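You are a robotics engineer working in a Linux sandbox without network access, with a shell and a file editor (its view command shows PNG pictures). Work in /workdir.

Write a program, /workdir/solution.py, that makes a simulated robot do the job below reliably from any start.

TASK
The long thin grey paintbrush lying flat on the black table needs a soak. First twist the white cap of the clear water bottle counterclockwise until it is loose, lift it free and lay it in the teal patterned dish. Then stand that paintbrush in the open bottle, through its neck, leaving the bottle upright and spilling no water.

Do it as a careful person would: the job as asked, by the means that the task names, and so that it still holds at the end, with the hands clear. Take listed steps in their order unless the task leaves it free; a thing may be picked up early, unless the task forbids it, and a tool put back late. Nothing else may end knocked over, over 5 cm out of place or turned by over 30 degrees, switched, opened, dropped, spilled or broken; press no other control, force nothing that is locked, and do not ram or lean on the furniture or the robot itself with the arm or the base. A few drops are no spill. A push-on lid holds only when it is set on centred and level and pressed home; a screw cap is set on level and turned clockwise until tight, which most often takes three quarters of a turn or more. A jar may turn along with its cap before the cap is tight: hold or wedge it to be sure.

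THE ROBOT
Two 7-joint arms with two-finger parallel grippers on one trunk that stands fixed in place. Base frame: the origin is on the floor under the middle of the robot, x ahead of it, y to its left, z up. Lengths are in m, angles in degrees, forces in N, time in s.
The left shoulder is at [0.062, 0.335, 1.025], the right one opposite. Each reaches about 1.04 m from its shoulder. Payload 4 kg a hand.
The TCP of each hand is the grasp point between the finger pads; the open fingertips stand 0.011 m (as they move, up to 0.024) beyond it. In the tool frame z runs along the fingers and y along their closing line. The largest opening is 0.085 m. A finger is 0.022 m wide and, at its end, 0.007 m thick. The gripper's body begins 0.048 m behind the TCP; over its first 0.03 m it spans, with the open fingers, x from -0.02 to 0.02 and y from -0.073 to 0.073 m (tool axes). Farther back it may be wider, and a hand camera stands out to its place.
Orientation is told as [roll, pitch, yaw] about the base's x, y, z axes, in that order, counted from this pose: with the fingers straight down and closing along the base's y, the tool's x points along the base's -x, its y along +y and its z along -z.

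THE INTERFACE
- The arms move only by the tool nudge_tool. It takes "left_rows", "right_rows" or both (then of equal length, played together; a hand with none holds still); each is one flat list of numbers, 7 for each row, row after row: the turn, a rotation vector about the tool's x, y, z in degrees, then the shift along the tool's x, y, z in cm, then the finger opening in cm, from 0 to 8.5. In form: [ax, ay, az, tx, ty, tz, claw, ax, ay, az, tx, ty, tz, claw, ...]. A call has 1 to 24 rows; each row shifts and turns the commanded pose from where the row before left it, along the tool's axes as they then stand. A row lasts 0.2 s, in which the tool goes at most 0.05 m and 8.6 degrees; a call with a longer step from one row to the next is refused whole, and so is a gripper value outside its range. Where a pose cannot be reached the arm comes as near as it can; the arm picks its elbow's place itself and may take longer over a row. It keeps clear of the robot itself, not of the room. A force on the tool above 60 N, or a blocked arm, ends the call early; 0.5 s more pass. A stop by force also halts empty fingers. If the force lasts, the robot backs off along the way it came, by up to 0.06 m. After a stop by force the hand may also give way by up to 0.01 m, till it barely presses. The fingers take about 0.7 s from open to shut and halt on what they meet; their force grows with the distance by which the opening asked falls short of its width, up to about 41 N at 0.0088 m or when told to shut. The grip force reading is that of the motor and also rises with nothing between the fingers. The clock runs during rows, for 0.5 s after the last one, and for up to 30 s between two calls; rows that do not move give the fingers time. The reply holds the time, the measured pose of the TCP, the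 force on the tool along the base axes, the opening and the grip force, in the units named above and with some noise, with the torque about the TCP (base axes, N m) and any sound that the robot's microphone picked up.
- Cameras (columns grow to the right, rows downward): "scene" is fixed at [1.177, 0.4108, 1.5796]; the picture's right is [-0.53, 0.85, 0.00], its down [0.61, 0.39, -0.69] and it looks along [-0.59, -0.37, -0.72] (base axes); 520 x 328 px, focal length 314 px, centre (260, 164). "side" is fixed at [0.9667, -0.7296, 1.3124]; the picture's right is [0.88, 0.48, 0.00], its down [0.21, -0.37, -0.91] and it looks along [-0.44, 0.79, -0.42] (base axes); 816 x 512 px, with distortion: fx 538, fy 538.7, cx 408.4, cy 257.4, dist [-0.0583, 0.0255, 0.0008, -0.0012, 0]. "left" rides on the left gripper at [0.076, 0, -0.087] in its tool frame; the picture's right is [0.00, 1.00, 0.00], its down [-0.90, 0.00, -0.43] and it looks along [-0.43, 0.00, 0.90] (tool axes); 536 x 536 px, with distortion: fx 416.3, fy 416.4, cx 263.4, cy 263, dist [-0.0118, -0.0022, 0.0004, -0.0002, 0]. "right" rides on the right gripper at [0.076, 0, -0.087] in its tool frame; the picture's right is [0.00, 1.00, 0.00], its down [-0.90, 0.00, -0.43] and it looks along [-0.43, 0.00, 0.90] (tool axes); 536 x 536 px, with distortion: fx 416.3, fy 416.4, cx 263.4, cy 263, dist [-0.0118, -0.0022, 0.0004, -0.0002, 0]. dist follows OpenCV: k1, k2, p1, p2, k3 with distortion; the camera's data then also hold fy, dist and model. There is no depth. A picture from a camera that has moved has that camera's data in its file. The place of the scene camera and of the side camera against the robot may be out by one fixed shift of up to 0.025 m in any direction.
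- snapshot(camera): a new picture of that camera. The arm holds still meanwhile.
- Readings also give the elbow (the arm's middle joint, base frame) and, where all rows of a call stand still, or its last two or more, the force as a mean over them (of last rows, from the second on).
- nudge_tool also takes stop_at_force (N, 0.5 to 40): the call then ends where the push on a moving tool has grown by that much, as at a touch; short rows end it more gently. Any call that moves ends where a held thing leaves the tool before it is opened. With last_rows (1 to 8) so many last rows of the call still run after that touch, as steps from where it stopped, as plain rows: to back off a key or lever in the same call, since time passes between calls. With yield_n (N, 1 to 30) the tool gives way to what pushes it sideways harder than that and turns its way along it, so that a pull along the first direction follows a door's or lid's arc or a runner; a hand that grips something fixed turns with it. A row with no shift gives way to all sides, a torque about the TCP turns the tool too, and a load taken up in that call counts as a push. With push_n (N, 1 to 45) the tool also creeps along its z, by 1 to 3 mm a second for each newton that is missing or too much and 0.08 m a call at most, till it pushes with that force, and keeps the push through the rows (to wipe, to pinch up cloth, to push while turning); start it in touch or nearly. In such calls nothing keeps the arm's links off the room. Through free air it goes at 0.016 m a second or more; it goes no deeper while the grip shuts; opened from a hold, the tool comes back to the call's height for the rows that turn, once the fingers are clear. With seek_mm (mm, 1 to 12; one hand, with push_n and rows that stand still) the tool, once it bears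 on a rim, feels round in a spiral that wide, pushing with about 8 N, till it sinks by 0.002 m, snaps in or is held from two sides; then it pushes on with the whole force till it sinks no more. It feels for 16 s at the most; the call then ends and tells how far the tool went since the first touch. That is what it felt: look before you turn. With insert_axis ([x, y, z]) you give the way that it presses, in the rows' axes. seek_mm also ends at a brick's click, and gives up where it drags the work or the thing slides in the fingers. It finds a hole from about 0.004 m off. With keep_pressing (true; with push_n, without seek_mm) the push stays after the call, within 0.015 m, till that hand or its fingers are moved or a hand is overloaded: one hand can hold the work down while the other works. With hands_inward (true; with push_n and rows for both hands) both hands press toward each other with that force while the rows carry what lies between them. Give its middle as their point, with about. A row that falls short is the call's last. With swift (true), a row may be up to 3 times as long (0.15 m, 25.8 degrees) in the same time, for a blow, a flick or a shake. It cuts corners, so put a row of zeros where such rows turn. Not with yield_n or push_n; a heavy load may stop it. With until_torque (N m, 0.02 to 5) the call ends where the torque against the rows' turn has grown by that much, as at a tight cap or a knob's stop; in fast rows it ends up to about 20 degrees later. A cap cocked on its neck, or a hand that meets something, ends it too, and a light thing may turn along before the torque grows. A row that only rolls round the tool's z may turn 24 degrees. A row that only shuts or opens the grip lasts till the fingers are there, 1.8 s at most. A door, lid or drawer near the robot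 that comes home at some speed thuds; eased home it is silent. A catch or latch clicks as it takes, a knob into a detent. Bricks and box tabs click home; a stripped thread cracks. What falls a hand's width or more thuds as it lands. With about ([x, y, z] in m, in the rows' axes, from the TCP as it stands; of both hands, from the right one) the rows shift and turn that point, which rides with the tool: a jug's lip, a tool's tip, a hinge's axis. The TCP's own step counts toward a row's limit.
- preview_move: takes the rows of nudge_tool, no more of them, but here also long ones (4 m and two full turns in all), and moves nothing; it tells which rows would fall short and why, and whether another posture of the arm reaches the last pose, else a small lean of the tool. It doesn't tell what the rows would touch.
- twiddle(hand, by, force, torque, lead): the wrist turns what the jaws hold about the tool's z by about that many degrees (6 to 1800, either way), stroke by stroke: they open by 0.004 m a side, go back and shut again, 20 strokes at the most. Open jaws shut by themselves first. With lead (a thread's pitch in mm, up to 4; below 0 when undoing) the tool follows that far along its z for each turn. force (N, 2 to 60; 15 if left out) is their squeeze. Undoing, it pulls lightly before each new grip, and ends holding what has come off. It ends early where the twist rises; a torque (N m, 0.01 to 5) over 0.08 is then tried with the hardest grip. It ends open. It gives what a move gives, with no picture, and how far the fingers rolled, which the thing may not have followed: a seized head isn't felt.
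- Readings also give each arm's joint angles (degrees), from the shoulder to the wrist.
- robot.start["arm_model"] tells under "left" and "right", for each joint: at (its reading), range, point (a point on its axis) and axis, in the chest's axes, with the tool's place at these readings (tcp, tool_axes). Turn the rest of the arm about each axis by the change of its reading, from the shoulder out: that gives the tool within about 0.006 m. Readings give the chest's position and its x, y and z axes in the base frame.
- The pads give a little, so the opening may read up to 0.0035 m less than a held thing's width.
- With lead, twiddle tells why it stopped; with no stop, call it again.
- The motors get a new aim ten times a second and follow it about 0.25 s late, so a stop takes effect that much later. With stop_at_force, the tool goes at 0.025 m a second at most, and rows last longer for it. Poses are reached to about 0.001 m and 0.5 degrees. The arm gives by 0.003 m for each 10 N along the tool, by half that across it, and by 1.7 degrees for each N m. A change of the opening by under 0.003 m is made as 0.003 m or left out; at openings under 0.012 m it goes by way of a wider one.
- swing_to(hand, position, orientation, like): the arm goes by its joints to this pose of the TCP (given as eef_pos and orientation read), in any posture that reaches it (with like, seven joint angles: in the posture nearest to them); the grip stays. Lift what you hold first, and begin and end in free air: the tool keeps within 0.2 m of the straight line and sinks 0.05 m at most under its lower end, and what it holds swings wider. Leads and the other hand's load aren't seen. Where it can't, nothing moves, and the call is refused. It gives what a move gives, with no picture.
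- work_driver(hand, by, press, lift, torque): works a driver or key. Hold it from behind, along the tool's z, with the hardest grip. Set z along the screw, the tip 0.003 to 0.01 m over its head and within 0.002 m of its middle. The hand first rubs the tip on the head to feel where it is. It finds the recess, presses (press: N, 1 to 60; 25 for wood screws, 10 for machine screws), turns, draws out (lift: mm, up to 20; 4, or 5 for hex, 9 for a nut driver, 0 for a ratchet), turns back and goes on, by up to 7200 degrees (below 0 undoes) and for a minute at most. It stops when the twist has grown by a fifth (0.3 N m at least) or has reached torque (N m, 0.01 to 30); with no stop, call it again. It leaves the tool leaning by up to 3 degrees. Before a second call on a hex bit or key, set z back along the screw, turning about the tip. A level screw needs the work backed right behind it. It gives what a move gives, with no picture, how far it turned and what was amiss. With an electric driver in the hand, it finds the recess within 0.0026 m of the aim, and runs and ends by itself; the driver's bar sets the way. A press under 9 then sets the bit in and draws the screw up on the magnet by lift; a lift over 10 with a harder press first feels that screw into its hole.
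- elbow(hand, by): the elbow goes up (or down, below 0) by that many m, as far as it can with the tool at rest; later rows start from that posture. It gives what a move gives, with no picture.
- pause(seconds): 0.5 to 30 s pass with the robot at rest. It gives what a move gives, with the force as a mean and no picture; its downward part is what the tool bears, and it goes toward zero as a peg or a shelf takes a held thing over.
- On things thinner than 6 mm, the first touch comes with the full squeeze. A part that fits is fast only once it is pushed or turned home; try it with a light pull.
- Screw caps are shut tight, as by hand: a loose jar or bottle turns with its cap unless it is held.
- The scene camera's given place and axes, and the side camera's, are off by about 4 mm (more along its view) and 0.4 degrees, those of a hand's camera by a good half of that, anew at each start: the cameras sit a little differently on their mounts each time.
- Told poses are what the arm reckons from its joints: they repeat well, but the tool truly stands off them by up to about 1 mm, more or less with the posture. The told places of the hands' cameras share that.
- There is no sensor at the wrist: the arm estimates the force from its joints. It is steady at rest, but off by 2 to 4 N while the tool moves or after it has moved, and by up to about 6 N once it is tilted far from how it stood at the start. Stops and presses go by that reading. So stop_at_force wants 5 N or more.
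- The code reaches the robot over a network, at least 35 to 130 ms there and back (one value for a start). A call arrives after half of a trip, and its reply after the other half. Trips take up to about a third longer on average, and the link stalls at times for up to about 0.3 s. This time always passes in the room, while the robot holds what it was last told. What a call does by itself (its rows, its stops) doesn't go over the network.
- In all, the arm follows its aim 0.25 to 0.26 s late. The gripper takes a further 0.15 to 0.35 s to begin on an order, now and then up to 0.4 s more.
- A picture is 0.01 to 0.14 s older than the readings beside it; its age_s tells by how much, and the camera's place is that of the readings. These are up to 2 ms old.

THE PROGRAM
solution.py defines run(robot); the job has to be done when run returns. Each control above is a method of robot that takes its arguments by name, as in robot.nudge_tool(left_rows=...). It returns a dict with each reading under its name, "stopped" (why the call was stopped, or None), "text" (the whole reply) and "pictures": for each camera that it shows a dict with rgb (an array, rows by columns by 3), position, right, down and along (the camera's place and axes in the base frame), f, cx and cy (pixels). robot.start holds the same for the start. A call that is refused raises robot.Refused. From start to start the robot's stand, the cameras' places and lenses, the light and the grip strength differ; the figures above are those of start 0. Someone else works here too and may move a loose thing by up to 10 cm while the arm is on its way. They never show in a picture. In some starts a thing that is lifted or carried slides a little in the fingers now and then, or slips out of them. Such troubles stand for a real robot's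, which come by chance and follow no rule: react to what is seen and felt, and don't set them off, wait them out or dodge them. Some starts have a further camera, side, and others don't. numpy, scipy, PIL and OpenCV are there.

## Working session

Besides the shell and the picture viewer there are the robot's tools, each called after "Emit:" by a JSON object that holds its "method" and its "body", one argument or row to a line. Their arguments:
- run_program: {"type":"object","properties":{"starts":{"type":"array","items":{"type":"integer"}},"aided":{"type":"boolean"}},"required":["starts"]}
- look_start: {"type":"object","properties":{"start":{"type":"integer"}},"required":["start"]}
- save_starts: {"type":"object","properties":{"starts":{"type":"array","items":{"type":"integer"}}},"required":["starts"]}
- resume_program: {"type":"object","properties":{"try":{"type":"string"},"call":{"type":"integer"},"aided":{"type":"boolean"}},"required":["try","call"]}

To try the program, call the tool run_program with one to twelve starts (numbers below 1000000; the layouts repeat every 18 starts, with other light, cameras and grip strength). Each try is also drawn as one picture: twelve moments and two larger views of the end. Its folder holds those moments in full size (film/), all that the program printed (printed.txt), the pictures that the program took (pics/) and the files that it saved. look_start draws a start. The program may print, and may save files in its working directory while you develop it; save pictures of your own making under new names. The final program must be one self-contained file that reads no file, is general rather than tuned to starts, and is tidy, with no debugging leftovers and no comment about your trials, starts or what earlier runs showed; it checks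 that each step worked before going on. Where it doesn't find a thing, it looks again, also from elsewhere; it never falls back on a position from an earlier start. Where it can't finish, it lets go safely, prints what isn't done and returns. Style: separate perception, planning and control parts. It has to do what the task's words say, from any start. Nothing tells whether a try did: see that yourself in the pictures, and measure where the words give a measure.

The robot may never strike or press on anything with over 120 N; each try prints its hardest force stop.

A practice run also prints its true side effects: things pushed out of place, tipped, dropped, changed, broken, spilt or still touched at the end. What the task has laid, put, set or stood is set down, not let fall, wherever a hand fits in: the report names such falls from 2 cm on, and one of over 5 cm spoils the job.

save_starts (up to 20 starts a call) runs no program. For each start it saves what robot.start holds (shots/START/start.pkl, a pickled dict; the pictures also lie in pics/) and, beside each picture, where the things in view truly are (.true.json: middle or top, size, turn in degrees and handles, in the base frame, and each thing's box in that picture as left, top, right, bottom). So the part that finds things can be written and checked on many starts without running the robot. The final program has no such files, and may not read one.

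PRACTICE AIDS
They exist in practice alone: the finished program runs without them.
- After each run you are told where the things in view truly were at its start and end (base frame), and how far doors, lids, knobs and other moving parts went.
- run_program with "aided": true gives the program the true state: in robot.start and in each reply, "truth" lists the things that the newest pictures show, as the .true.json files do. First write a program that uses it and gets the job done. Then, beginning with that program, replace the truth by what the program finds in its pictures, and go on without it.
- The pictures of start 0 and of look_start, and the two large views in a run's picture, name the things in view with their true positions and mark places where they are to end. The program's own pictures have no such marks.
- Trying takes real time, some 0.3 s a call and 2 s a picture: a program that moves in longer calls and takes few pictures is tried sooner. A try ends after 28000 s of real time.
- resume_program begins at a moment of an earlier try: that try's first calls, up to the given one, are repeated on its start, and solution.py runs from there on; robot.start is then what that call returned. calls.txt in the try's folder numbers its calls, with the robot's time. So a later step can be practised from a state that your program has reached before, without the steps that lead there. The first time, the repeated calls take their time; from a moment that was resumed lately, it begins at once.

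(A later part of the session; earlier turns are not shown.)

```bash
cd /workdir/dev; cat src/c_plan.py src/d_act.py
```

```text
# ----------------------------------------------------------------------------------------------------------------------
# Planning
# ----------------------------------------------------------------------------------------------------------------------

Pace = namedtuple("Pace", "step turn")              # the most that one row goes
LONGEST_ROW = Pace(0.045, 8.0)
BRISK, STEADY, SLOW, CREEP = Pace(0.04, 7.0), Pace(0.02, 5.0), Pace(0.01, 3.0), Pace(0.003, 2.0)

TRAVEL_HEIGHT = CAPPED_HEIGHT + 0.035               # of the TCP over the table, clear of all that stands there
CARRY_HEIGHT = 0.060                                # of the brush over the table, clear of the flat things there
HOVER = 0.048                                       # over a grip of the brush: the fingertips still clear those things
CAP_GRIP_DEPTH = 0.012                              # of the TCP under the cap's top
CAP_OPENING, BRUSH_OPENING = 0.055, 0.024
THREAD_PITCH = 0.004


class Arm:
    """One arm's kinematics."""

    def __init__(self, name, readings):
        model = readings["arm_model"][name]
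        chest, axes = np.array(readings["chest position"]), np.array(readings["chest axes"]).T
        self.name, self.side = name, 1 if name == "left" else -1
        self.shoulder = SHOULDER * [1, self.side, 1]
        self.model_joints = np.array(model["at"])
        self.model_tool = Pose(chest + axes @ model["tcp"], axes @ np.array(model["tool_axes"]).T)
        self.hinges = list(zip(unit(np.array(model["axis"])) @ axes.T, chest + np.array(model["point"]) @ axes.T))
        self.lowest, self.highest = (np.array(model["range"]) + [5, -5]).T
        self.lowest[3] = 20

    def bearing(self, point):
        return heading_of(point - self.shoulder)

    def _to_wrist(self, pose):
        return pose.place - WRIST_TO_TCP * pose.axes[:, 2] - self.shoulder

    def could_work_at(self, point):
        return norm(level(point - self.shoulder)) < 0.93

    def near_enough(self, pose):
        return norm(self._to_wrist(pose)) < SHOULDER_TO_WRIST

    def _relaxed(self, pose):
        """Roughly the posture for a pose with the elbow up and no twist in the arm."""
        wrist = self._to_wrist(pose)
        elbow = 2 * np.degrees(np.arccos(norm(wrist) / SHOULDER_TO_WRIST))
        upper_arm = angle_between(wrist, UP) - 0.4 * elbow
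        return np.array([heading_of(wrist), upper_arm, 0, elbow, 0,
                         angle_between(pose.axes[:, 2], UP) - upper_arm - elbow, 0])

    def _tool(self, joints):
        """The tool's pose at these joint angles, and how it moves with each of them."""
        turned, moved, hinges = np.eye(3), np.zeros(3), []
        for (axis, point), angle in zip(self.hinges, joints - self.model_joints):
            hinges.append((turned @ axis, turned @ point + moved))
            step = turn(axis, angle)
            turned, moved = turned @ step, moved + turned @ (point - step @ point)
        pose = Pose(turned @ self.model_tool.place + moved, turned @ self.model_tool.axes)
        axes, points = np.array(hinges).swapaxes(0, 1)
        return pose, np.vstack([np.cross(axes, pose.place - points).T, 0.3 * axes.T])

    def posture(self, pose, near=None):
        """Joint angles for a pose, near the given ones or else near a relaxed posture; None if it is out of reach."""
        if not self.near_enough(pose):
            return None
        joints = np.clip(self._relaxed(pose) if near is None else near, self.lowest, self.highest)
        for _ in range(40):
            now, jacobian = self._tool(joints)
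            miss = np.r_[pose.place - now.place, 0.3 * now.axes @ np.radians(turn_between(now.axes, pose.axes))]
            if norm(miss) < 0.0005:
                return joints
            step = np.degrees(jacobian.T @ np.linalg.solve(jacobian @ jacobian.T + 1e-4 * np.eye(6), miss))
            joints = np.clip(joints + step * min(1, 15 / np.abs(step).max()), self.lowest, self.highest)
        return None

    def reaches(self, *poses):
        return all(self.posture(pose) is not None for pose in poses)

    def follow(self, poses, joints):
        """The joint angles after going through the poses; None if the arm cannot keep to them."""
        for pose in poses[2:-1:3] + poses[-1:]:
            joints = self.posture(pose, joints)
            if joints is None:
                break
        return joints


def path(start, goal, pace, long_way=False):
    """Poses along a straight line, the fingers swinging the short way while the hand rolls about them."""
    swing = angle_between(start.axes[:, 2], goal.axes[:, 2])
    hinge = unit(np.cross(start.axes[:, 2], goal.axes[:, 2])) if swing > 0.001 else UP
    roll = turn_between(turn(hinge, swing) @ start.axes, goal.axes)[2]
    if long_way:
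        roll -= np.copysign(360, roll)
    count = int(max(norm(goal.place - start.place) / pace.step, np.hypot(swing, roll) / pace.turn)) + 1
    return [Pose(start.place + t * (goal.place - start.place), turn(hinge, t * swing) @ start.axes @ turn(UP, t * roll))
            for t in np.arange(1, count + 1) / count]


def in_rows(start, poses):
    """The poses, with more put between them wherever the step would be too long for one row."""
    return [pose for a, b in zip([start] + poses, poses) for pose in path(a, b, LONGEST_ROW)]


def route(arm, joints, start, goal, pace, adjust=lambda pose: pose):
    """A path that rolls the way the wrist allows, with the joint angles at its end: None if neither way does."""
    ways = [in_rows(start, [adjust(pose) for pose in path(start, goal, pace, long_way)]) for long_way in (False, True)]
    for poses in ways if angle_between(start.axes[:, 1], goal.axes[:, 1]) > 30 else ways[:1]:
        end = arm.follow(poses, joints)
        if end is not None:
            return poses, end
    return ways[0], None


def backed(pose, z):
    """The pose drawn back along its fingers, which point downward, till it is at height z."""
    return shifted(pose, pose.axes[:, 2] * (z - pose.place[2]) / pose.axes[2, 2])


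def rest_pose(arm):
    return Pose(arm.shoulder + [0.55, 0.02 * arm.side, 0.13], tool_axes(0, 30))


def lookouts(arm):
    """High poses from which the hand's camera covers, between them, its side and the middle of the work top."""
    for ahead, aside, tilt in ((0.66, 0.2, 30), (0.66, 0.0, 30), (0.62, 0.45, 30), (0.76, 0.3, 45), (0.76, 0.05, 45)):
        place = np.array([ahead, arm.side * aside, arm.shoulder[2] + 0.13])
        yield Pose(place, tool_axes(arm.bearing(place), tilt))


def camera_over(target, height, heading, tilt, above_centre=0):
    """The pose whose camera is `height` over the target and shows it that many degrees above the picture's centre."""
    axes = tool_axes(heading, tilt)
    sight = axes @ turn([0, 1, 0], above_centre) @ CAMERA_SIGHT
    return Pose(target + sight * height / sight[2] - axes @ CAMERA_PLACE, axes)


def first_reachable(arm, poses, purpose):
    for pose in poses:
        if arm.reaches(pose):
            return pose
    raise Trouble(f"the {arm.name} hand cannot reach far enough to {purpose}")


def viewpoint(arm, target, height, above_centre=0):
    poses = (camera_over(target, height, arm.bearing(target), tilt, above_centre) for tilt in (28, 36, 44, 52, 60))
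    return first_reachable(arm, poses, "look")


def side_views(arm, ring):
    """Poses that show the neck and what hangs over it; all but the first leave room for the other hand to come down."""
    poses = (camera_over(ring + 0.04 * UP, 0.126, arm.bearing(ring) - arm.side * aside, 80)
             for aside in (5, 55, 40, 68, 30))
    return [pose for pose in poses if arm.reaches(pose)]


def clear_of_bottle(pose, opening, foot):
    """Whether the hand, as a row of balls, stays off the bottle at this pose and on its way there along the fingers."""
    half = opening / 2
    balls = np.array([(0, 0, -0.1, 0.045), (0, 0, -0.15, 0.05), (0, 0, -0.2, 0.055), (0.076, 0, -0.095, 0.032)]
                     + [(0, side * y, z, radius) for side in (-1, 1) for y, z, radius in
                        ((half + 0.001, 0.012, 0.013), (half + 0.008, -0.02, 0.019), (half / 2 + 0.028, -0.055, 0.024))])
    middles = pose.place + (balls[:, :3] - np.arange(0, 0.2, 0.02)[:, None, None] * UP) @ pose.axes.T - foot
    undersides = middles[..., 2] - 0.7 * balls[:, 3]
    outline = np.interp(undersides, [0.135, RING_HEIGHT, BOTTLE_HEIGHT + 0.01, BOTTLE_HEIGHT + 0.02],
                        [BOTTLE_RADIUS, 0.018, 0.018, -0.1])
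    return bool(np.all(np.linalg.norm(middles[..., :2], axis=-1) > outline + balls[:, 3] + 0.004))


def bottle_approach(arm, foot):
    """A level hand's way to the bottle's waist: high up, waiting, near and round it."""
    for aside in (5, 15, 25, 35):
        heading = arm.bearing(foot) - arm.side * aside
        grip = Pose(foot + WAIST_HEIGHT * UP, tool_axes(heading, 88))
        waiting, near = shifted(grip, 0.05 * UP - 0.16 * grip.axes[:, 2]), shifted(grip, -0.08 * grip.axes[:, 2])
        high = Pose(waiting.place + 0.19 * UP, tool_axes(heading, 68))
        if arm.reaches(high, waiting, grip, *path(high, waiting, BRISK)):
            return high, waiting, near, grip
    raise Trouble("the bottle is out of reach")


def cap_stroke(arm, top):
    """Poses that turn the cap counterclockwise about its own axis and rise with its thread."""
    for tilt, span in ((32, 100), (38, 100), (44, 100), (44, 70), (52, 70), (52, 50)):
        poses = [Pose(top + (THREAD_PITCH * angle / 360 - CAP_GRIP_DEPTH) * UP,
                      tool_axes(arm.bearing(top) - span / 2 + angle, tilt)) for angle in np.linspace(0, span, 17)]
        if arm.reaches(shifted(poses[0], 0.06 * UP), shifted(poses[-1], 0.06 * UP)):
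            return poses
    raise Trouble("the cap is out of reach")


def cap_laying(arm, spot, foot, tilt):
    """The pose at which the cap, held as it came off, stands on the spot."""
    place = spot + (CAP_HEIGHT - CAP_GRIP_DEPTH) * UP
    poses = (Pose(place, tool_axes(arm.bearing(spot) + aside, tilt + more))
             for more in (0, 10, 20) for aside in (10, -15, 35, -40))
    return first_reachable(arm, (pose for pose in poses if clear_of_bottle(pose, CAP_OPENING, foot)), "lay the cap")


def cap_grasp(arm, middle, heading, table, foot, dish):
    """A pose round a loose cap: square to it if can be, with the fingers clear of the dish's rim."""
    def awkwardness(pose):
        askew = (heading_of(pose.axes[:, 1]) - heading + 45) % 90 - 45
        fingers = middle + np.outer([-1, 1], pose.axes[:, 1]) * (CAP_OPENING / 2 + 0.003)
        on_rim = np.maximum(0.014 - np.abs(inside_dish(dish, fingers) - 0.003), 0).sum()
        return abs(askew) + 5000 * on_rim + angle_between(pose.axes[:, 2], -UP)

    choices = (tool_axes(arm.bearing(middle) + aside, tilt) for tilt in (15, 25, 35, 45) for aside in range(-60, 61, 8))
    poses = (Pose(at_height(middle, table + 0.019) - 0.014 * axes[:, 2], axes) for axes in choices)
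    usable = (pose for pose in sorted(poses, key=awkwardness) if clear_of_bottle(pose, CAP_OPENING, foot))
    return first_reachable(arm, usable, "pick up the cap")


def hanging_pose(hold, heading, tip):
    """The pose at which the held brush hangs straight down with its tip at `tip`, the fingers along `heading`."""
    forward = unit(UP - hold.hang * hold.hang[2])
    in_tool = np.array([hold.hang, forward, np.cross(hold.hang, forward)])
    axes = np.column_stack([-UP, towards(heading), np.cross(-UP, towards(heading))]) @ in_tool
    return Pose(tip - axes @ (hold.point + hold.hang * hold.length), axes)


def standing_pose(hold, heading, foot):
    """As deep as the brush can be put into the bottle: to the bottom, or till the fingers are just over the mouth."""
    pose = hanging_pose(hold, heading, foot + 0.002 * UP)
    corners = np.array([(x, 0, z) for x in (-FINGER_HALF_WIDTH, FINGER_HALF_WIDTH) for z in (-0.006, fingertip(0))])
    underside = pose.place[2] + (corners @ pose.axes[2]).min()
    return shifted(pose, max(0, foot[2] + BOTTLE_HEIGHT + 0.002 - underside) * UP)


def kept_clear(hold, foot):
    """A rule for poses that raises them till the held brush clears what lies on the table and, near it, the bottle."""
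    in_tool = hold.point + np.outer(hold.length - np.linspace(0, BRUSH_LENGTH, 5), hold.hang)

    def raised(pose):
        brush = pose.place + in_tool @ pose.axes.T - foot
        lowest = np.interp(np.linalg.norm(brush[:, :2], axis=1), [0.12, 0.27], [BOTTLE_HEIGHT + 0.02, CARRY_HEIGHT])
        return shifted(pose, max(0, np.max(lowest - brush[:, 2])) * UP)

    return raised


def brush_carry(grasp, foot, joints):
    """The way from the table to over the neck, or None if the arm cannot keep to it. The brush stays low, where a fall
    does least harm, while it is turned upright over the grasp's spot."""
    raised = kept_clear(grasp.hold, foot)
    poses = path(grasp.pose, backed(grasp.pose, raised(grasp.pose).place[2]), Pace(0.015, 3.0))
    upright = hanging_pose(grasp.hold, grasp.heading, grasp.spot)
    over = hanging_pose(grasp.hold, grasp.heading, foot + (BOTTLE_HEIGHT + 0.025) * UP)
    for goal in (Pose(at_height(upright.place, poses[-1].place[2]), upright.axes), over):
        leg, joints = route(grasp.arm, joints, poses[-1], goal, STEADY, raised)
        if joints is None:
            return None
        poses += leg
    return poses if grasp.arm.posture(standing_pose(grasp.hold, grasp.heading, foot), joints) is not None else None


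def brush_grip(brush, from_end, flip, pitch, lean):
    """The fingertips round the handle, pitched towards the tuft and leaning about the brush, and the hold they get."""
    across = unit(np.cross(UP, brush.along))
    down = np.cross(across, brush.along)
    square = np.column_stack([-flip * brush.along, np.cross(down, -flip * brush.along), down])
    axes = turn(brush.along, lean) @ turn(across, pitch) @ square
    tuftward, downward = -brush.along @ axes, down @ axes
    x = 0.8 * FINGER_HALF_WIDTH * np.clip(downward[0] / 0.5, -1, 1)
    lowest = FINGER_HALF_WIDTH * abs(downward[0]) + fingertip(0) * downward[2]
    point = np.array([x, 0, (lowest - BRUSH_RADIUS - x * downward[0]) / downward[2]])
    length = BRUSH_LENGTH - from_end
    return Pose(along_brush(brush, length) - axes @ point, axes), Hold(point, tuftward, length)


def brush_grips(arms, brush, stations, foot, failed):
    """The grips that an arm can reach from its rest, the plainest first, each with that arm and its joint angles."""
    def awkwardness(choice):
        arm, from_end, flip, pitch, lean = choice
        far = norm(level(along_brush(brush, BRUSH_LENGTH - from_end) - arm.shoulder))
        return abs(pitch - 2) / 12 + (lean / 6) ** 2 + 25 * abs(from_end - stations[0]) - flip / 4 + 3 * far

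    stations = [from_end for from_end in stations
                if all(norm(along_brush(brush, BRUSH_LENGTH - from_end) - place) > 0.015 for place in failed)]
    choices = product(arms, stations, (1, -1), range(-38, 50, 10), (0, 5, -5, 10, -10, 15, -15))
    for arm, *grip in sorted(choices, key=awkwardness):
        pose, rest = brush_grip(brush, *grip)[0], rest_pose(arm)
        if arm.near_enough(pose) and clear_of_bottle(pose, BRUSH_OPENING, foot):
            joints = route(arm, arm.posture(rest), rest, backed(pose, foot[2] + TRAVEL_HEIGHT), BRISK)[1]
            joints = None if joints is None else arm.posture(pose, joints)
            if joints is not None:
                yield grip, arm, joints


def brush_grasp(arms, brush, foot, failed):
    """A grasp of the handle's end from which an arm can go on to stand the brush in the bottle; None if none will do."""
    middle = along_brush(brush, BRUSH_LENGTH / 2)
    well_in = np.array([foot[0] + 0.03, *middle[1:]])       # farther from the table's front edge than the bottle
    for grip, arm, joints in brush_grips(arms, brush, [0.012], foot, failed):
        for spot, aside in product((well_in, middle, (middle + foot) / 2), (24, 5, 40)):
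            grasp = Grasp(arm, *brush_grip(brush, *grip), arm.bearing(foot) - arm.side * aside, spot)
            if brush_carry(grasp, foot, joints) is not None:
                return grasp
    return None


def brush_transfer(arms, brush, home, foot, failed):
    """How to take a brush that lies awkwardly to where `home` lies, turned there if need be, so that it can be grasped:
    the arm, its hold and its poses at both places."""
    grips = list(brush_grips(arms, brush, [0.09, 0.06, 0.12, 0.035, 0.15, 0.165], foot, failed))
    for angle in (0, 180, 45, -45, 135, -135, 90, -90):
        along = turn(UP, angle) @ home.along
        target = Brush(home.tuft + (home.along - along) * (BRUSH_LENGTH / 2 - TUFT), along)
        for grip, arm, joints in grips if brush_grasp(arms, target, foot, []) else []:
            (start, hold), (goal, _) = brush_grip(brush, *grip), brush_grip(target, *grip)
            raised = kept_clear(hold, foot)
            joints = route(arm, joints, raised(start), goal, STEADY, raised)[1] if arm.near_enough(goal) else None
            if joints is not None and arm.posture(goal, joints) is not None:
                return arm, hold, start, goal
    raise Trouble("no hand can get at the brush")

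# ----------------------------------------------------------------------------------------------------------------------
# Control
# ----------------------------------------------------------------------------------------------------------------------

TOUCH_FORCE = 6
ROWS_PER_CALL = 24


class Link:
    """The way to the robot. It keeps the latest readings and notices when a held thing is lost."""

    def __init__(self, robot):
        self.robot, self.readings, self.held_widths = robot, dict(robot.start), {}

    def call(self, control, **arguments):
        try:
            reply = getattr(self.robot, control)(**arguments)
        except self.robot.Refused as refusal:
            raise Trouble(f"a move was refused ({refusal})") from refusal
        self.readings.update(reply)
        stop = reply["stopped"] or ""
        for name, width in list(self.held_widths.items()):
            if self.readings[f"{name}_opening"] < width / 2 or ("left the tool" in stop and f"{name} hand" in stop):
                del self.held_widths[name]
                raise Trouble(f"what the {name} hand held has slipped out")
        return reply


class Hand:
    """One arm with its gripper and camera."""

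    def __init__(self, link, name):
        self.link, self.name, self.arm = link, name, Arm(name, link.readings)
        self.asked_opening = OPEN
        self.mount_error, self.gamma = np.zeros(3), 1.0

    def read(self, quantity):
        return np.array(self.link.readings[f"{self.name}_{quantity}"])

    @property
    def pose(self):
        axes = Rotation.from_euler("xyz", self.read("orientation"), degrees=True).as_matrix() @ FINGERS_DOWN
        return Pose(self.read("eef_pos"), axes)

    @property
    def laden(self):
        return self.name in self.link.held_widths

    def is_at(self, pose):
        return norm(self.pose.place - pose.place) < 0.005 and norm(turn_between(self.pose.axes, pose.axes)) < 2.5

    def look(self):
        picture = self.link.call("snapshot", camera=self.name)["pictures"][self.name]
        return View(picture, self.pose, float(self.read("opening")), self.mount_error, self.gamma, self.laden)

    def get_ready(self):
        """Take a relaxed posture at the rest pose, and find out on the way how the camera sits and how bright it is."""
        views = [self.look()]
        self.swing(rest_pose(self.arm))
        views.append(self.look())
        self.mount_error, self.gamma = measure_mount_error(views), measure_gamma(views[-1])

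    def relax(self):
        """At the rest pose: take the twist out of the arm, if its moves have left much."""
        rest = rest_pose(self.arm)
        if self.is_at(rest) and np.abs(self.read("joint angles") - self.arm.posture(rest)).max() > 45:
            self.swing(rest)

    def swing(self, goal):
        joints = self.arm.posture(goal)
        orientation = Rotation.from_matrix(goal.axes @ FINGERS_DOWN).as_euler("xyz", degrees=True)
        self.link.call("swing_to", hand=self.name, position=goal.place.tolist(), orientation=orientation.tolist(),
                       **({} if joints is None else {"like": joints.tolist()}))

    def follow(self, poses, **guard):
        """Go through the poses, a row for each. Tells whether the guard's touch ended the move."""
        rows = [[*turn_between(a.axes, b.axes), *(100 * (b.place - a.place) @ a.axes), 100 * self.asked_opening]
                for a, b in zip([self.pose] + poses, poses)]
        for first in range(0, len(rows), ROWS_PER_CALL):
            numbers = np.ravel(rows[first:first + ROWS_PER_CALL]).tolist()
            stop = self.link.call("nudge_tool", **{f"{self.name}_rows": numbers}, **guard)["stopped"]
            if stop and not guard:
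                raise Trouble(f"the {self.name} hand was stopped on its way")
            if stop:
                return True
        return False

    def go(self, goal, pace, **options):
        """Go towards a pose, as near as the arm comes."""
        self.follow(route(self.arm, self.read("joint angles"), self.pose, goal, pace, **options)[0])

    def move(self, goal, pace=BRISK):
        """Go to a pose, and make sure of having come there."""
        for _ in range(4):
            self.go(goal, pace)
            if self.is_at(goal):
                return
        raise Trouble(f"the {self.name} hand did not get where it was sent")

    def rise(self, height, pace=STEADY):
        self.go(shifted(self.pose, height * UP), pace)

    def feel_down(self, goal, expected, pace=CREEP):
        """Creep down to a pose or to a touch. One more than `expected` short of it counts only if it holds when tried
        again. Gives how far short the hand is."""
        for _ in range(4):
            start = self.pose
            touched = self.follow(path(start, goal, pace), stop_at_force=TOUCH_FORCE)
            short = self.pose.place[2] - goal.place[2]
            if not touched or short < expected or start.place[2] - self.pose.place[2] < 0.002:
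                break
        return short

    def pull_up(self, height):
        """Rise a little against whatever holds the hand back, and let both arms settle."""
        goal = shifted(self.pose, height * UP)
        self.follow(path(self.pose, goal, CREEP) + [goal] * 3)

    def open(self, opening=OPEN):
        self.link.held_widths.pop(self.name, None)
        self.asked_opening = opening
        self.follow([self.pose])

    def grip(self, narrowest, widest):
        """Shut the fingers. Tells whether they hold something of the right width."""
        self.open(0.0)
        width = float(self.read("opening"))
        if narrowest < width < widest:
            self.link.held_widths[self.name] = width
        return self.laden
```

```bash
cd /workdir/dev; cat src/e_job.py
```

```text
# ----------------------------------------------------------------------------------------------------------------------
# The job
# ----------------------------------------------------------------------------------------------------------------------

ATTEMPTS = 12
MOST_STROKES = 14


class Job:
    """The steps of the job. Each begins with empty hands and by looking, so it can be begun again after trouble."""

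    def __init__(self, robot):
        link = Link(robot)
        self.left, self.right = Hand(link, "left"), Hand(link, "right")
        self.arms = self.left.arm, self.right.arm
        self.foot = None                # the middle of the bottle's bottom
        self.dish = None
        self.first_brush = None         # how the brush lay when it was first seen
        self.cap_turned = self.brush_offered = False
        self.failed_grips = []          # places on the brush that the fingers could not get round
        self.put_backs = {}             # for a hand that carries something: how to set that down again

    @property
    def table(self):
        return self.foot[2]

    def other(self, hand):
        return self.right if hand is self.left else self.left

    # Getting about

    def withdraw(self, hand):
        """Draw back along the fingers, then rise to the travelling height."""
        pose = hand.pose
        if self.foot is not None and pose.place[2] < self.table + TRAVEL_HEIGHT - 0.02:
            height = self.table + TRAVEL_HEIGHT
            steep = pose.axes[2, 2] < -0.5
            hand.go(backed(pose, height) if steep else shifted(pose, -0.1 * pose.axes[:, 2]), STEADY)
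            if not steep:
                hand.rise(height - hand.pose.place[2], BRISK)

    def travel(self, hand, goal):
        """Go to a pose that is clear of everything on the table."""
        self.withdraw(hand)
        if not hand.is_at(goal):
            hand.go(goal, STEADY if hand.laden else BRISK)
        if not hand.is_at(goal):
            hand.swing(goal)

    def rest(self, hand):
        if not hand.laden:
            self.travel(hand, rest_pose(hand.arm))

    def look_from(self, hand, pose):
        self.travel(hand, pose)
        return hand.look()

    def search(self, *hands):
        """Pictures from one lookout after another, each with the hand that took it."""
        for poses in zip(*(lookouts(hand.arm) for hand in hands)):
            for hand, pose in zip(hands, poses):
                self.rest(self.other(hand))
                yield hand, self.look_from(hand, pose)

    def let_go(self):
        """Set down whatever is carried, open both hands and take them to rest."""
        for hand in (self.right, self.left):
            put_back = self.put_backs.pop(hand, None)
            if put_back and hand.laden:
                self.try_to(put_back)
            if hand.asked_opening == 0:
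                self.try_to(hand.open, OPEN if hand.read("opening") > 0.045 else CAP_OPENING)
            self.try_to(self.withdraw, hand)
            self.try_to(hand.open)
            self.try_to(self.rest, hand)
            self.try_to(hand.relax)

    @staticmethod
    def try_to(action, *arguments):
        try:
            action(*arguments)
        except Trouble as trouble:
            print(f"Trouble: {trouble}.")
            return False
        return True

    # Finding things

    def cap_from_above(self, top, height, within):
        return cap_near(self.look_from(self.right, viewpoint(self.right.arm, top, height)), top, within)

    def open_neck_near(self, guess):
        """Look straight down for the neck's ring. Tells whether it is there, and then takes the bottle's place."""
        ring = find_ring(self.look_from(self.right, viewpoint(self.right.arm, guess, 0.21)), guess, 0.02)
        if ring is not None:
            self.foot = at_height(ring, self.table)
        return ring is not None

    def locate_bottle(self):
        """Find the bottle by its cap or, once that has been turned, by its open neck. Tells whether the cap is on."""
        if self.cap_turned and self.open_neck_near(self.foot + RING_HEIGHT * UP):
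            return False
        for _, view in self.search(self.right):
            ring = find_ring(view, self.foot + RING_HEIGHT * UP, 0.14) if self.cap_turned else None
            if ring is not None and self.open_neck_near(ring):
                return False
            expected = 0.95 if self.foot is None else self.table + CAPPED_HEIGHT
            spread = 0.15 if self.foot is None else 0.05
            for top in filter(self.right.arm.could_work_at, spot_caps(view, expected - spread, expected + spread)):
                top = self.cap_from_above(top, 0.26 + max(0, expected - top[2]), 0.05)
                top = None if top is None else self.cap_from_above(top, 0.18, 0.012)
                if top is not None:
                    self.foot = at_height(top, self.table if self.cap_turned else top[2] - CAPPED_HEIGHT)
                    return True
        raise Trouble("the bottle is not to be found")

    def locate_dish(self):
        for _, view in self.search(self.right):
            dish = find_dish(view, self.table)
            if dish is not None:
                self.dish = dish
                return
        raise Trouble("the dish is not to be found")

    def locate_loose_cap(self):
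        """The cap's middle and heading. A white spot counts if it is still there when seen from straight above."""
        for _, view in self.search(self.right):
            for rough, _ in loose_caps(view, self.table):
                if self.right.arm.could_work_at(rough):
                    close = self.look_from(self.right, viewpoint(self.right.arm, rough, 0.34))
                    for middle, heading in loose_caps(close, self.table):
                        if norm(middle - rough) < 0.02:
                            return middle, heading
        raise Trouble("the cap is not to be found")

    def measure_brush(self, hand, rough):
        """Look at the brush from either side, so that it is placed rightly even if it does not lie flat."""
        z = self.table + BRUSH_RADIUS
        middle, across = along_brush(rough, BRUSH_LENGTH / 2), np.cross(UP, rough.along)
        pose = viewpoint(hand.arm, middle, 0.36, above_centre=9)
        views = [self.look_from(hand, shifted(pose, side * across)) if hand.arm.reaches(shifted(pose, side * across))
                 else self.look_from(hand, pose) for side in (-0.055, 0.055)]
        brushes = [find_brush(view, z) for view in views]
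        found = [brush for brush in brushes if brush is not None]
        if len(found) < 2:
            return found[0] if found else None
        line = brush_in_space(views, brushes)
        if line is None:
            return found[-1]
        if max(line.tuft[2], along_brush(line, BRUSH_LENGTH)[2]) > z + 0.012:
            return line
        return Brush((found[0].tuft + found[1].tuft) / 2, unit(found[0].along + found[1].along))

    def locate_brush(self):
        for hand, view in self.search(self.left, self.right):
            rough = find_brush(view, self.table + BRUSH_RADIUS)
            brush = None if rough is None else self.measure_brush(hand, rough)
            if brush is not None:
                return brush
        raise Trouble("the brush is not to be found")

    # The cap

    def check_cap(self):
        """With the right camera over the bottle: take the cap's exact place, and make sure it has not gone elsewhere."""
        expected = self.foot + CAPPED_HEIGHT * UP
        top = cap_near(self.right.look(), expected, 0.02)
        if top is None or norm(level(top - expected)) > 0.006:
            raise Trouble("the bottle is no longer where it was")
        return top

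    def hold_bottle(self):
        """Close the left hand round the bottle's waist while the right camera watches. Gives the cap's top."""
        high, waiting, near, around = bottle_approach(self.left.arm, self.foot)
        self.left.swing(high)
        self.left.move(waiting)
        self.travel(self.right, viewpoint(self.right.arm, self.foot + CAPPED_HEIGHT * UP, 0.18))
        for pose, pace in ((near, STEADY), (around, SLOW)):
            self.check_cap()
            self.left.move(pose, pace)
        self.check_cap()
        if not self.left.grip(0.055, 0.08):
            raise Trouble("the left hand has not got the bottle")
        top = self.check_cap()
        self.foot = at_height(top, self.table)
        return top

    def cap_comes_off(self):
        """Pull gently. A cap that is still on its thread draws the bottle, and so the left hand, up with it."""
        start, holder_start = self.right.pose, self.left.pose.place[2]
        for pulls in (1, 2):
            self.right.pull_up(0.007)
            if self.left.pose.place[2] - holder_start > 0.001:
                self.right.pull_up(-0.007 * pulls)
                return False
        return self.right.pose.place[2] - start.place[2] > 0.01

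    def unscrew_cap(self, top):
        """Turn the cap stroke by stroke till it comes away, and lift it clear of the neck."""
        hand, stroke = self.right, cap_stroke(self.right.arm, top)
        hand.move(shifted(stroke[0], 0.06 * UP))
        hand.open(CAP_OPENING)
        maybe_loose = self.cap_turned
        for _ in range(MOST_STROKES):
            hand.move(stroke[0], STEADY)
            if not hand.grip(0.025, 0.042):
                raise Trouble("the right hand has not got the cap")
            if maybe_loose and self.cap_comes_off():
                break
            self.cap_turned, maybe_loose = True, False
            hand.follow([shifted(pose, hand.pose.place - stroke[0].place) for pose in stroke[1:]])
            if self.cap_comes_off():
                break
            hand.open(CAP_OPENING)
            stroke = [shifted(pose, stroke[-1].place - stroke[0].place) for pose in stroke]
            hand.follow([Pose(stroke[0].place, pose.axes) for pose in stroke[::-1]])
        else:
            raise Trouble("the cap does not come loose")
        hand.rise(0.03, SLOW)

    def pick_up_cap(self):
        middle, heading = self.locate_loose_cap()
        hand, pose = self.right, cap_grasp(self.right.arm, middle, heading, self.table, self.foot, self.dish)
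        self.travel(hand, backed(pose, self.table + TRAVEL_HEIGHT))
        hand.open(CAP_OPENING)
        hand.move(backed(pose, pose.place[2] + 0.04), STEADY)
        if hand.feel_down(pose, 0.004) > 0.002:
            hand.rise(0.004, CREEP)
        if not hand.grip(0.022, 0.048):
            raise Trouble("the right hand has not got the cap")
        self.withdraw(hand)

    def set_cap_down(self, pose):
        hand = self.right
        if hand.feel_down(shifted(pose, -0.015 * UP), 0.025) > 0.04:
            raise Trouble("something is in the cap's way")
        hand.open(CAP_OPENING)
        self.withdraw(hand)
        hand.open()

    def carry_cap_to_dish(self):
        """Bring the cap down over the dish's middle, looking on the way whether the dish is still there."""
        hand = self.right
        tilt = min(angle_between(hand.pose.axes[:, 2], -UP), 40)
        for _ in range(3):
            pose = cap_laying(hand.arm, self.dish.middle, self.foot, tilt)
            hand.go(Pose(at_height(pose.place, self.table + TRAVEL_HEIGHT), pose.axes), STEADY)
            for height in (0.11, 0.025):
                hand.move(shifted(pose, height * UP), STEADY)
                if not dish_unmoved(hand.look(), self.dish):
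                    self.locate_dish()
                    break
            else:
                return pose
        raise Trouble("the dish does not stay in one place")

    def cap_is_in_dish(self):
        for height in (0.36, 0.42):
            view = self.look_from(self.right, viewpoint(self.right.arm, self.dish.middle, height, above_centre=6))
            self.dish = find_dish(view, self.table) or self.dish
            if any(inside_dish(self.dish, middle) > 0.005 for middle, _ in loose_caps(view, self.table)):
                return True
        return False

    def lay_cap_in_dish(self):
        capped = self.locate_bottle()
        self.locate_dish()
        if capped:
            self.unscrew_cap(self.hold_bottle())
        else:
            self.pick_up_cap()
        self.put_backs[self.right] = self.put_cap_aside
        self.set_cap_down(self.carry_cap_to_dish())
        if not self.cap_is_in_dish():
            raise Trouble("the cap is not in the dish")

    def put_cap_aside(self):
        """Set the cap on the table beside the bottle, towards the dish."""
        hand = self.right
        pose = cap_laying(hand.arm, self.foot + 0.1 * unit(level(self.dish.middle - self.foot)), self.foot, 32)
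        self.travel(hand, Pose(at_height(pose.place, self.table + TRAVEL_HEIGHT), pose.axes))
        hand.move(shifted(pose, 0.05 * UP), STEADY)
        self.set_cap_down(pose)

    # The brush

    def hover(self, arm, pose):
        """Bring that arm's hand, half open, to just over a grip of the brush."""
        hand = self.left if arm is self.left.arm else self.right
        self.rest(self.other(hand))
        self.travel(hand, backed(pose, self.table + TRAVEL_HEIGHT))
        hand.open(BRUSH_OPENING)
        hand.move(backed(pose, pose.place[2] + HOVER), STEADY)
        return hand

    def grip_brush(self, hand, pose, hold):
        """Feel down to the table and shut the fingers on the handle. A leaning hand gets lower once it is nearly shut."""
        spare = 0.006
        lowest = backed(pose, pose.place[2] - spare)
        blocked = hand.feel_down(lowest, 2 * spare) > 2 * spare + 0.002
        if not blocked and abs(pose.axes[2, 1]) > 0.05:
            hand.open(0.015)
            hand.feel_down(lowest, spare)
        if blocked or not hand.grip(0.004, 0.016):
            self.failed_grips.append(held_brush(pose, hold)[0])
            hand.open(BRUSH_OPENING)
            raise Trouble(f"the {hand.name} hand has not got the brush")

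    def carry_brush(self, hand, hold, goal):
        """Take the brush to a pose, or as near over it as keeps it clear of everything on the table."""
        raised = kept_clear(hold, self.foot)
        if not hand.is_at(raised(hand.pose)):
            hand.go(raised(hand.pose), SLOW)
        if not hand.is_at(raised(goal)):
            hand.go(goal, STEADY, adjust=raised)
        hand.move(raised(goal), STEADY)

    def lay_brush(self, hand, hold, pose):
        self.carry_brush(hand, hold, pose)
        hand.move(shifted(pose, HOVER * UP), STEADY)
        hand.feel_down(shifted(pose, -0.004 * UP), 0.01)
        hand.open(BRUSH_OPENING)

    def put_brush_back(self, hand, grasp):
        if hand.is_at(grasp.pose):
            hand.open(BRUSH_OPENING)
        else:
            self.carry_brush(hand, grasp.hold, hanging_pose(grasp.hold, grasp.heading, grasp.spot))
            self.lay_brush(hand, grasp.hold, grasp.pose)

    def tidy_brush(self, brush):
        """Take a brush whose end cannot be got at by some other part, and lay it where it was first seen."""
        arm, hold, start, goal = brush_transfer(self.arms, brush, self.first_brush, self.foot, self.failed_grips)
        hand = self.hover(arm, start)
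        self.grip_brush(hand, start, hold)
        self.failed_grips.clear()
        self.put_backs[hand] = lambda: self.lay_brush(hand, hold, start)
        self.lay_brush(hand, hold, goal)
        return hand

    def pick_up_brush(self):
        """Take the brush by the end of its handle, after a last look at it from close by. Gives hand and grasp."""
        unconfirmed = None
        for _ in range(4):
            brush = self.locate_brush()
            self.first_brush = self.first_brush or brush
            grasp = brush_grasp(self.arms, brush, self.foot, self.failed_grips)
            if grasp is None:
                hand = self.tidy_brush(brush)
            else:
                hand = self.hover(grasp.arm, grasp.pose)
                overrun, end = handle_overrun(hand.look(), brush), along_brush(brush, BRUSH_LENGTH)
                if overrun is not None or (unconfirmed is not None and norm(end - unconfirmed) < 0.008):
                    self.grip_brush(hand, shifted(grasp.pose, (overrun or 0) * brush.along), grasp.hold)
                    return hand, grasp._replace(pose=hand.pose)
                unconfirmed = end
            self.withdraw(hand)
            hand.open()
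        raise Trouble("the brush does not stay in one place")

    def lift_brush(self, hand, grasp):
        self.put_backs[hand] = lambda: self.put_brush_back(hand, grasp)
        poses = brush_carry(grasp, self.foot, hand.read("joint angles"))
        if poses is None:
            self.failed_grips.append(held_brush(grasp.pose, grasp.hold)[0])
            raise Trouble(f"the {hand.name} hand cannot bring the brush to the bottle")
        self.brush_offered = True
        hand.follow(poses)

    def sight_brush(self, hand, hold):
        """Have the other camera find the neck and the hanging tuft. Gives the bottle's foot and the true hold."""
        watcher, views, sights = self.other(hand), [], []
        ring = self.foot + RING_HEIGHT * UP
        for pose in side_views(watcher.arm, ring):
            views.append(self.look_from(watcher, pose))
            seen = find_ring(views[-1], ring, 0.12)
            if seen is not None:
                sights.append((views[-1].eye, seen))
            grip, tuft = held_brush(hand.pose, hold)
            tuft = tuft_in_space(views, grip, tuft)
            if tuft is not None and len(sights) > 1:
                eyes, rings = (np.array(column) for column in zip(*sights[-2:]))
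                ring, miss = meeting_point(eyes, unit(rings - eyes))
                sure = miss < 0.002 and abs(ring[2] - rings[-1, 2]) < 0.008
                return (ring if sure else rings[-1]) - RING_HEIGHT * UP, \
                    Hold(hold.point, unit(tuft - grip) @ hand.pose.axes, norm(tuft - grip) + TUFT)
        raise Trouble("the brush's tip and the neck cannot both be made out")

    def aim_brush(self, hand, grasp):
        """Hang the brush straight over the neck. Gives the true hold."""
        hold = grasp.hold
        for _ in range(4):
            tip = self.foot + (BOTTLE_HEIGHT + 0.025) * UP
            self.carry_brush(hand, hold, hanging_pose(hold, grasp.heading, tip))
            self.foot, hold = self.sight_brush(hand, hold)
            if norm(level(held_brush(hand.pose, hold)[1] - self.foot)) < 0.008:
                return hold
        raise Trouble("the brush does not stay over the neck")

    def insert_brush(self, hand, grasp):
        """Lower the tip into the neck, see that it has gone in, lower the brush to the bottom and let go."""
        watcher = self.other(hand)
        for _ in range(3):
            hold = self.aim_brush(hand, grasp)
            mouth = self.foot + BOTTLE_HEIGHT * UP
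            hand.move(hanging_pose(hold, grasp.heading, mouth + 0.012 * UP), SLOW)
            hand.feel_down(hanging_pose(hold, grasp.heading, mouth - 0.025 * UP), 0.003)
            if tuft_in_neck(watcher.look(), self.foot + RING_HEIGHT * UP):
                if hand.feel_down(standing_pose(hold, grasp.heading, self.foot), 0.005, SLOW) < 0.015:
                    hand.open(0.04)
                    hand.rise(0.06, SLOW)
                    return
            grasp = grasp._replace(hold=hold)
        raise Trouble("the brush does not go in")

    def brush_is_in_bottle(self):
        ring = self.foot + RING_HEIGHT * UP
        for pose in side_views(self.right.arm, ring)[1:3]:
            view = self.look_from(self.right, pose)
            seen = find_ring(view, ring, 0.012)
            if seen is not None and handle_in_neck(view, seen):
                return True
        return False

    def stand_brush_in_bottle(self):
        if self.brush_offered and self.brush_is_in_bottle():
            return
        if self.locate_bottle():
            raise Trouble("the cap is still on the bottle")
        hand, grasp = self.pick_up_brush()
        self.lift_brush(hand, grasp)
        self.insert_brush(hand, grasp)
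        self.let_go()
        if not self.brush_is_in_bottle():
            raise Trouble("the brush cannot be seen in the bottle")


def run(robot):
    job = Job(robot)
    steps = [(job.lay_cap_in_dish, "take the cap off and lay it in the dish"),
             (job.stand_brush_in_bottle, "stand the brush in the bottle")]
    for hand in (job.left, job.right):
        job.try_to(hand.get_ready)
    for number, (step, _) in enumerate(steps):
        for _ in range(ATTEMPTS):
            done = job.try_to(step)
            job.let_go()
            if done:
                break
        else:
            print("Not done: " + "; ".join(words for _, words in steps[number:]) + ".")
            return
    print("Done: the cap lies in the dish and the brush stands in the bottle.")
```

```bash
cd /workdir/dev; cat rec.py; cat t0.py; cat reg.py; cat /tmp/ed.py
```

```text
# ---- development recorder
import pickle, builtins, traceback
np.set_printoptions(precision=4, suppress=True, linewidth=220)
def log(*a):
    with open('log.txt', 'a') as f: builtins.print(*a, file=f)
def print(*a):
    log('##', *a); builtins.print(*a)
_call, _look, _init, _run = Link.call, Hand.look, Job.__init__, run
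STATE = {'n': 0, 'k': 0}
def where():
    return '>'.join(f.name for f in traceback.extract_stack()[:-2] if hasattr(Job, f.name) and f.name not in ('try_to', 'lay_cap_in_dish', 'stand_brush_in_bottle'))
def call(self, control, **k):
    STATE['n'] += 1
    try: return _call(self, control, **k)
    finally:
        r = self.readings
        if control != 'snapshot':
            h = 'left' if 'left_rows' in k or k.get('hand') == 'left' else 'right'
            log(STATE['n'], '%.0f' % r['clock'], where(), control[:5], h[0], len(k.get(h + '_rows', [])) // 7, r[h + '_eef_pos'], r[h + '_opening'], 'F', r[h + '_force'], 'T', r[h + '_wrist_torque'], 'q', np.round(r[h + '_joint angles']).astype(int), 'Lz', r['left_eef_pos'][2], (r['stopped'] or '')[:90])
Link.call = call
def look(self):
    v = _look(self); STATE['k'] += 1; r = self.link.readings
    pickle.dump(dict(pic=r['pictures'][self.name], state={k: x for k, x in r.items() if k not in ('pictures', 'arm_model')}, err=self.mount_error, gamma=self.gamma, laden=self.laden), open('d_%03d.pkl' % STATE['k'], 'wb'))
    log('   pic', STATE['k'], self.name, where()); return v
Hand.look = look
def short(x):
    if isinstance(x, np.ndarray): return str(x.round(4)).replace('\n', '')
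    if isinstance(x, (tuple, list)): return '(' + ' '.join(short(y) for y in x) + ')'
    if isinstance(x, Arm): return x.name
    return '%.4f' % x if isinstance(x, float) else str(x)
def traced(f):
    def g(*a, **k):
        o = f(*a, **k); o = list(o) if hasattr(o, '__next__') else o
        log('      ', f.__name__, short(o)); return o
    return g
for _n in 'measure_gamma measure_mount_error spot_caps cap_near find_ring find_dish dish_unmoved loose_caps find_brush brush_in_space handle_overrun tuft_in_space tuft_in_neck handle_in_neck brush_grasp brush_transfer cap_grasp'.split():
    globals()[_n] = traced(globals()[_n])
import pickle,glob,os,time,json
exec(''.join(open(f'/workdir/dev/src/{n}.py').read() for n in('a_head','b_see','c_plan')))
np.set_printoptions(precision=4,suppress=True,linewidth=200)
def pose_of(st,h): return Pose(np.array(st[h+'_eef_pos']),Rotation.from_euler('xyz',st[h+'_orientation'],degrees=True).as_matrix()@FINGERS_DOWN)
def V(run,name,err=None,laden=False):
    if isinstance(name,int): name='%03d'%name
    d=pickle.load(open(glob.glob(f'/workdir/runs/{run}/d_{name}*.pkl')[0],'rb')); st=d['state']
    h=min(('left','right'),key=lambda h:norm(np.array(st[h+'_eef_pos'])+pose_of(st,h).axes@CAMERA_PLACE-d['pic']['position']))
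    v=View(d['pic'],pose_of(st,h),st[h+'_opening'],d.get('err',np.zeros(3)) if err is None else err[h],d.get('gamma',1.0),d.get('laden',laden)); v.truth={t['name']:t for t in st.get('truth',[])}; v.st=st; v.hand=h
    return v
def calib(run):
    f=f'/tmp/cal_{run}.pkl'
    if not os.path.exists(f): pickle.dump({'left':measure_mount_error([V(run,'01'),V(run,'19')]),'right':measure_mount_error([V(run,'02'),V(run,'03')])},open(f,'wb'))
    return pickle.load(open(f,'rb'))
import os; os.environ['OMP_NUM_THREADS']='1'
exec(open('/workdir/dev/t0.py').read())
cv2.setNumThreads(1)
import re,sys,collections
from multiprocessing import Pool
AUG={'as is':(1,1,1),'dark':(.6,.6,.6),'x1.4':(1.4,1.4,1.4),'x1.8':(1.8,1.8,1.8),'blue':(.85,1.05,1.25),'warm':(1.25,1.05,.85),'green':(1.0,1.2,1.0),'mag':(1.15,.97,1.15)}
import functools
@functools.lru_cache(None)
def gam(run,h,g): return measure_gamma(load(run,2 if h=='left' else 4,np.array(g),1.0))
def load(run,n,g,gamma=None):
    d=pickle.load(open(f'/workdir/runs/{run}/d_%03d.pkl'%n,'rb')); st=d['state']
    h=min(('left','right'),key=lambda h:norm(np.array(st[h+'_eef_pos'])+pose_of(st,h).axes@CAMERA_PLACE-d['pic']['position']))
    p=dict(d['pic']); p['rgb']=np.clip(np.asarray(p['rgb'],np.float32)*g,0,255).round().astype(np.uint8)
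    v=View(p,pose_of(st,h),st[h+'_opening'],d['err'],gamma or gam(run,h,tuple(g)),d['laden']); v.st=st; return v
def vec(s): return np.array([float(x) for x in s.split()])
def cases(run):
    L=open(f'/workdir/runs/{run}/log.txt').read(); out=[]
    if 'SHIFT bottle' in L: return out
    m=re.search(r'pic (\d+) right hold_bottle>check_cap\n\s+cap_near \[(.*?)\]',L)
    if not m: return out
    top=vec(m[2]); out.append(('spot',run,5,top)); out.append(('cap',run,int(m[1]),top))
    for m in list(re.finditer(r'pic (\d+) right locate_bottle>cap_from_above>look_from\n\s+cap_near \[',L))[:1]: out.append(('cap26',run,int(m[1]),top))
    m=re.findall(r'pic (\d+) right hold_bottle>check_cap\n\s+cap_near \[(.*?)\]',L)
    if len(m)>3: out.append(('capheld',run,int(m[3][0]),vec(m[3][1])))
    m=re.search(r'pic (\d+) right cap_is_in_dish>look_from\n\s+find_dish \(\[(.*?)\] \[(.*?)\]',L)
    if m:
        dish=Dish(vec(m[2]),vec(m[3])); out.append(('incap',run,int(m[1]),dish))
        out.append(('dish',run,5,dish))
        for n in re.findall(r'pic (\d+) right carry_cap_to_dish\n',L)[1:2]: out.append(('unmoved',run,int(n),dish))
    m=re.search(r'pic (\d+) right locate_bottle>open_neck_near>look_from\n\s+find_ring \[(.*?)\]',L)
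    if m: out.append(('ring',run,int(m[1]),vec(m[2])))
    m=re.search(r'pic (\d+) \w+ pick_up_brush>locate_brush>measure_brush>look_from\n\s+find_brush \(\[(.*?)\] \[(.*?)\]\)\n\s+find_brush \(\[(.*?)\] \[(.*?)\]',L)
    if m:
        b=Brush(vec(m[4]),unit(vec(m[5]))); out.append(('brush',run,int(m[1]),b))
        m=re.search(r'pic (\d+) left pick_up_brush>locate_brush>search>look_from',L); out.append(('brushfar',run,int(m[1]),b))
    m=re.search(r'pic (\d+) right insert_brush>aim_brush>sight_brush>look_from\n\s+find_ring \[(.*?)\]\n\s+tuft_in_space None\n.*\n\s+pic (\d+) right insert_brush.*\n\s+find_ring \[(.*?)\]\n\s+tuft_in_space \[(.*?)\]',L)
    if m:
        out.append(('ringside',run,int(m[1]),vec(m[2]))); out.append(('ringside2',run,int(m[3]),vec(m[4]))); out.append(('tuft',run,int(m[1]),vec(m[5])))
        k=re.search(r'pic (\d+) right insert_brush\n(.*find_ring \[(.*?)\]\n)?\s+tuft_in_neck True',L)
        if k and k[3]: out.append(('inneck',run,int(k[1]),vec(k[3])))
    m=re.search(r'pic (\d+) right brush_is_in_bottle>look_from\n\s+find_ring \[(.*?)\]\n\s+handle_in_neck True',L)
    if m: out.append(('final',run,int(m[1]),vec(m[2])))
    return out
def test(a):
    (kind,run,n,x),aug=a; g=np.array(AUG[aug]); v=load(run,n,g)
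    if kind=='spot': return any(angle_between(p-v.eye,x-v.eye)<1.5 and norm(p-x)<0.045 for p in spot_caps(v,0.8,1.1))
    if kind.startswith('cap'): p=cap_near(v,x+[0.002,0,0.002],0.02); return p is not None and norm(level(p-x))<0.002 and abs(p[2]-x[2])<(0.008 if kind=='cap26' else 0.004)
    if kind=='incap': return any(norm(level(m-x.middle))<0.02 for m,h in loose_caps(v,0.74))
    if kind=='dish': d=find_dish(v,0.74); return d is not None and norm(level(d.middle-x.middle))<0.012
    if kind=='unmoved': return bool(dish_unmoved(v,x))
    if kind.startswith('ring'): p=find_ring(v,x+[0.003,0.002,0],0.12 if 'side' in kind else 0.02); return p is not None and norm(p-x)<0.001
    if kind.startswith('brush'): b=find_brush(v,x.tuft[2]); return b is not None and norm(b.tuft-x.tuft)<0.007 and angle_between(b.along,x.along)<(5 if 'far' in kind else 1.5)
    if kind=='tuft':
        ps=pose_of(v.st,'left'); grip=ps.place+0.0188*ps.axes[:,2]; p=tuft_in_space([v,load(run,n+1,g)],grip,grip-0.178*UP); return p is not None and norm(level(p-x))<0.001 and norm(p-x)<0.004
    if kind=='inneck': return bool(tuft_in_neck(v,x))
    if kind=='final': p=find_ring(v,x,0.012); return p is not None and bool(handle_in_neck(v,p))
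if __name__=='__main__':
    runs=[os.path.basename(os.path.dirname(f)) for f in sorted(glob.glob('/workdir/runs/*/log.txt')) if re.search(sys.argv[1],f)]
    C=[c for r in runs for c in cases(r) if re.fullmatch(sys.argv[2],c[0])]
    augs=[a for a in AUG if len(sys.argv)<4 or re.fullmatch(sys.argv[3],a)]
    A=[(c,a) for c in C for a in augs]
    with Pool(2) as p: R=p.map(test,A,4)
    T=collections.defaultdict(list)
    for (c,a),r in zip(A,R): T[c[0],a].append((r,c[1][-8:].strip('_start')+':%d'%c[2]))
    print('%-10s'%'',*['%7s'%a for a in augs])
    for k in dict.fromkeys(c[0] for c in C): print('%-10s'%k,*['%7s'%('%d/%d'%(sum(r for r,_ in T[k,a]),len(T[k,a]))) for a in augs],' ',[n for r,n in T[k,augs[0]] if not r][:8])
def edit(p,*pairs):
    p='/workdir/dev/src/'+p+'.py'; s=open(p).read()
    for a,b in pairs:
        assert s.count(a)==1,(s.count(a),a)
        s=s.replace(a,b)
    open(p,'w').write(s)
```

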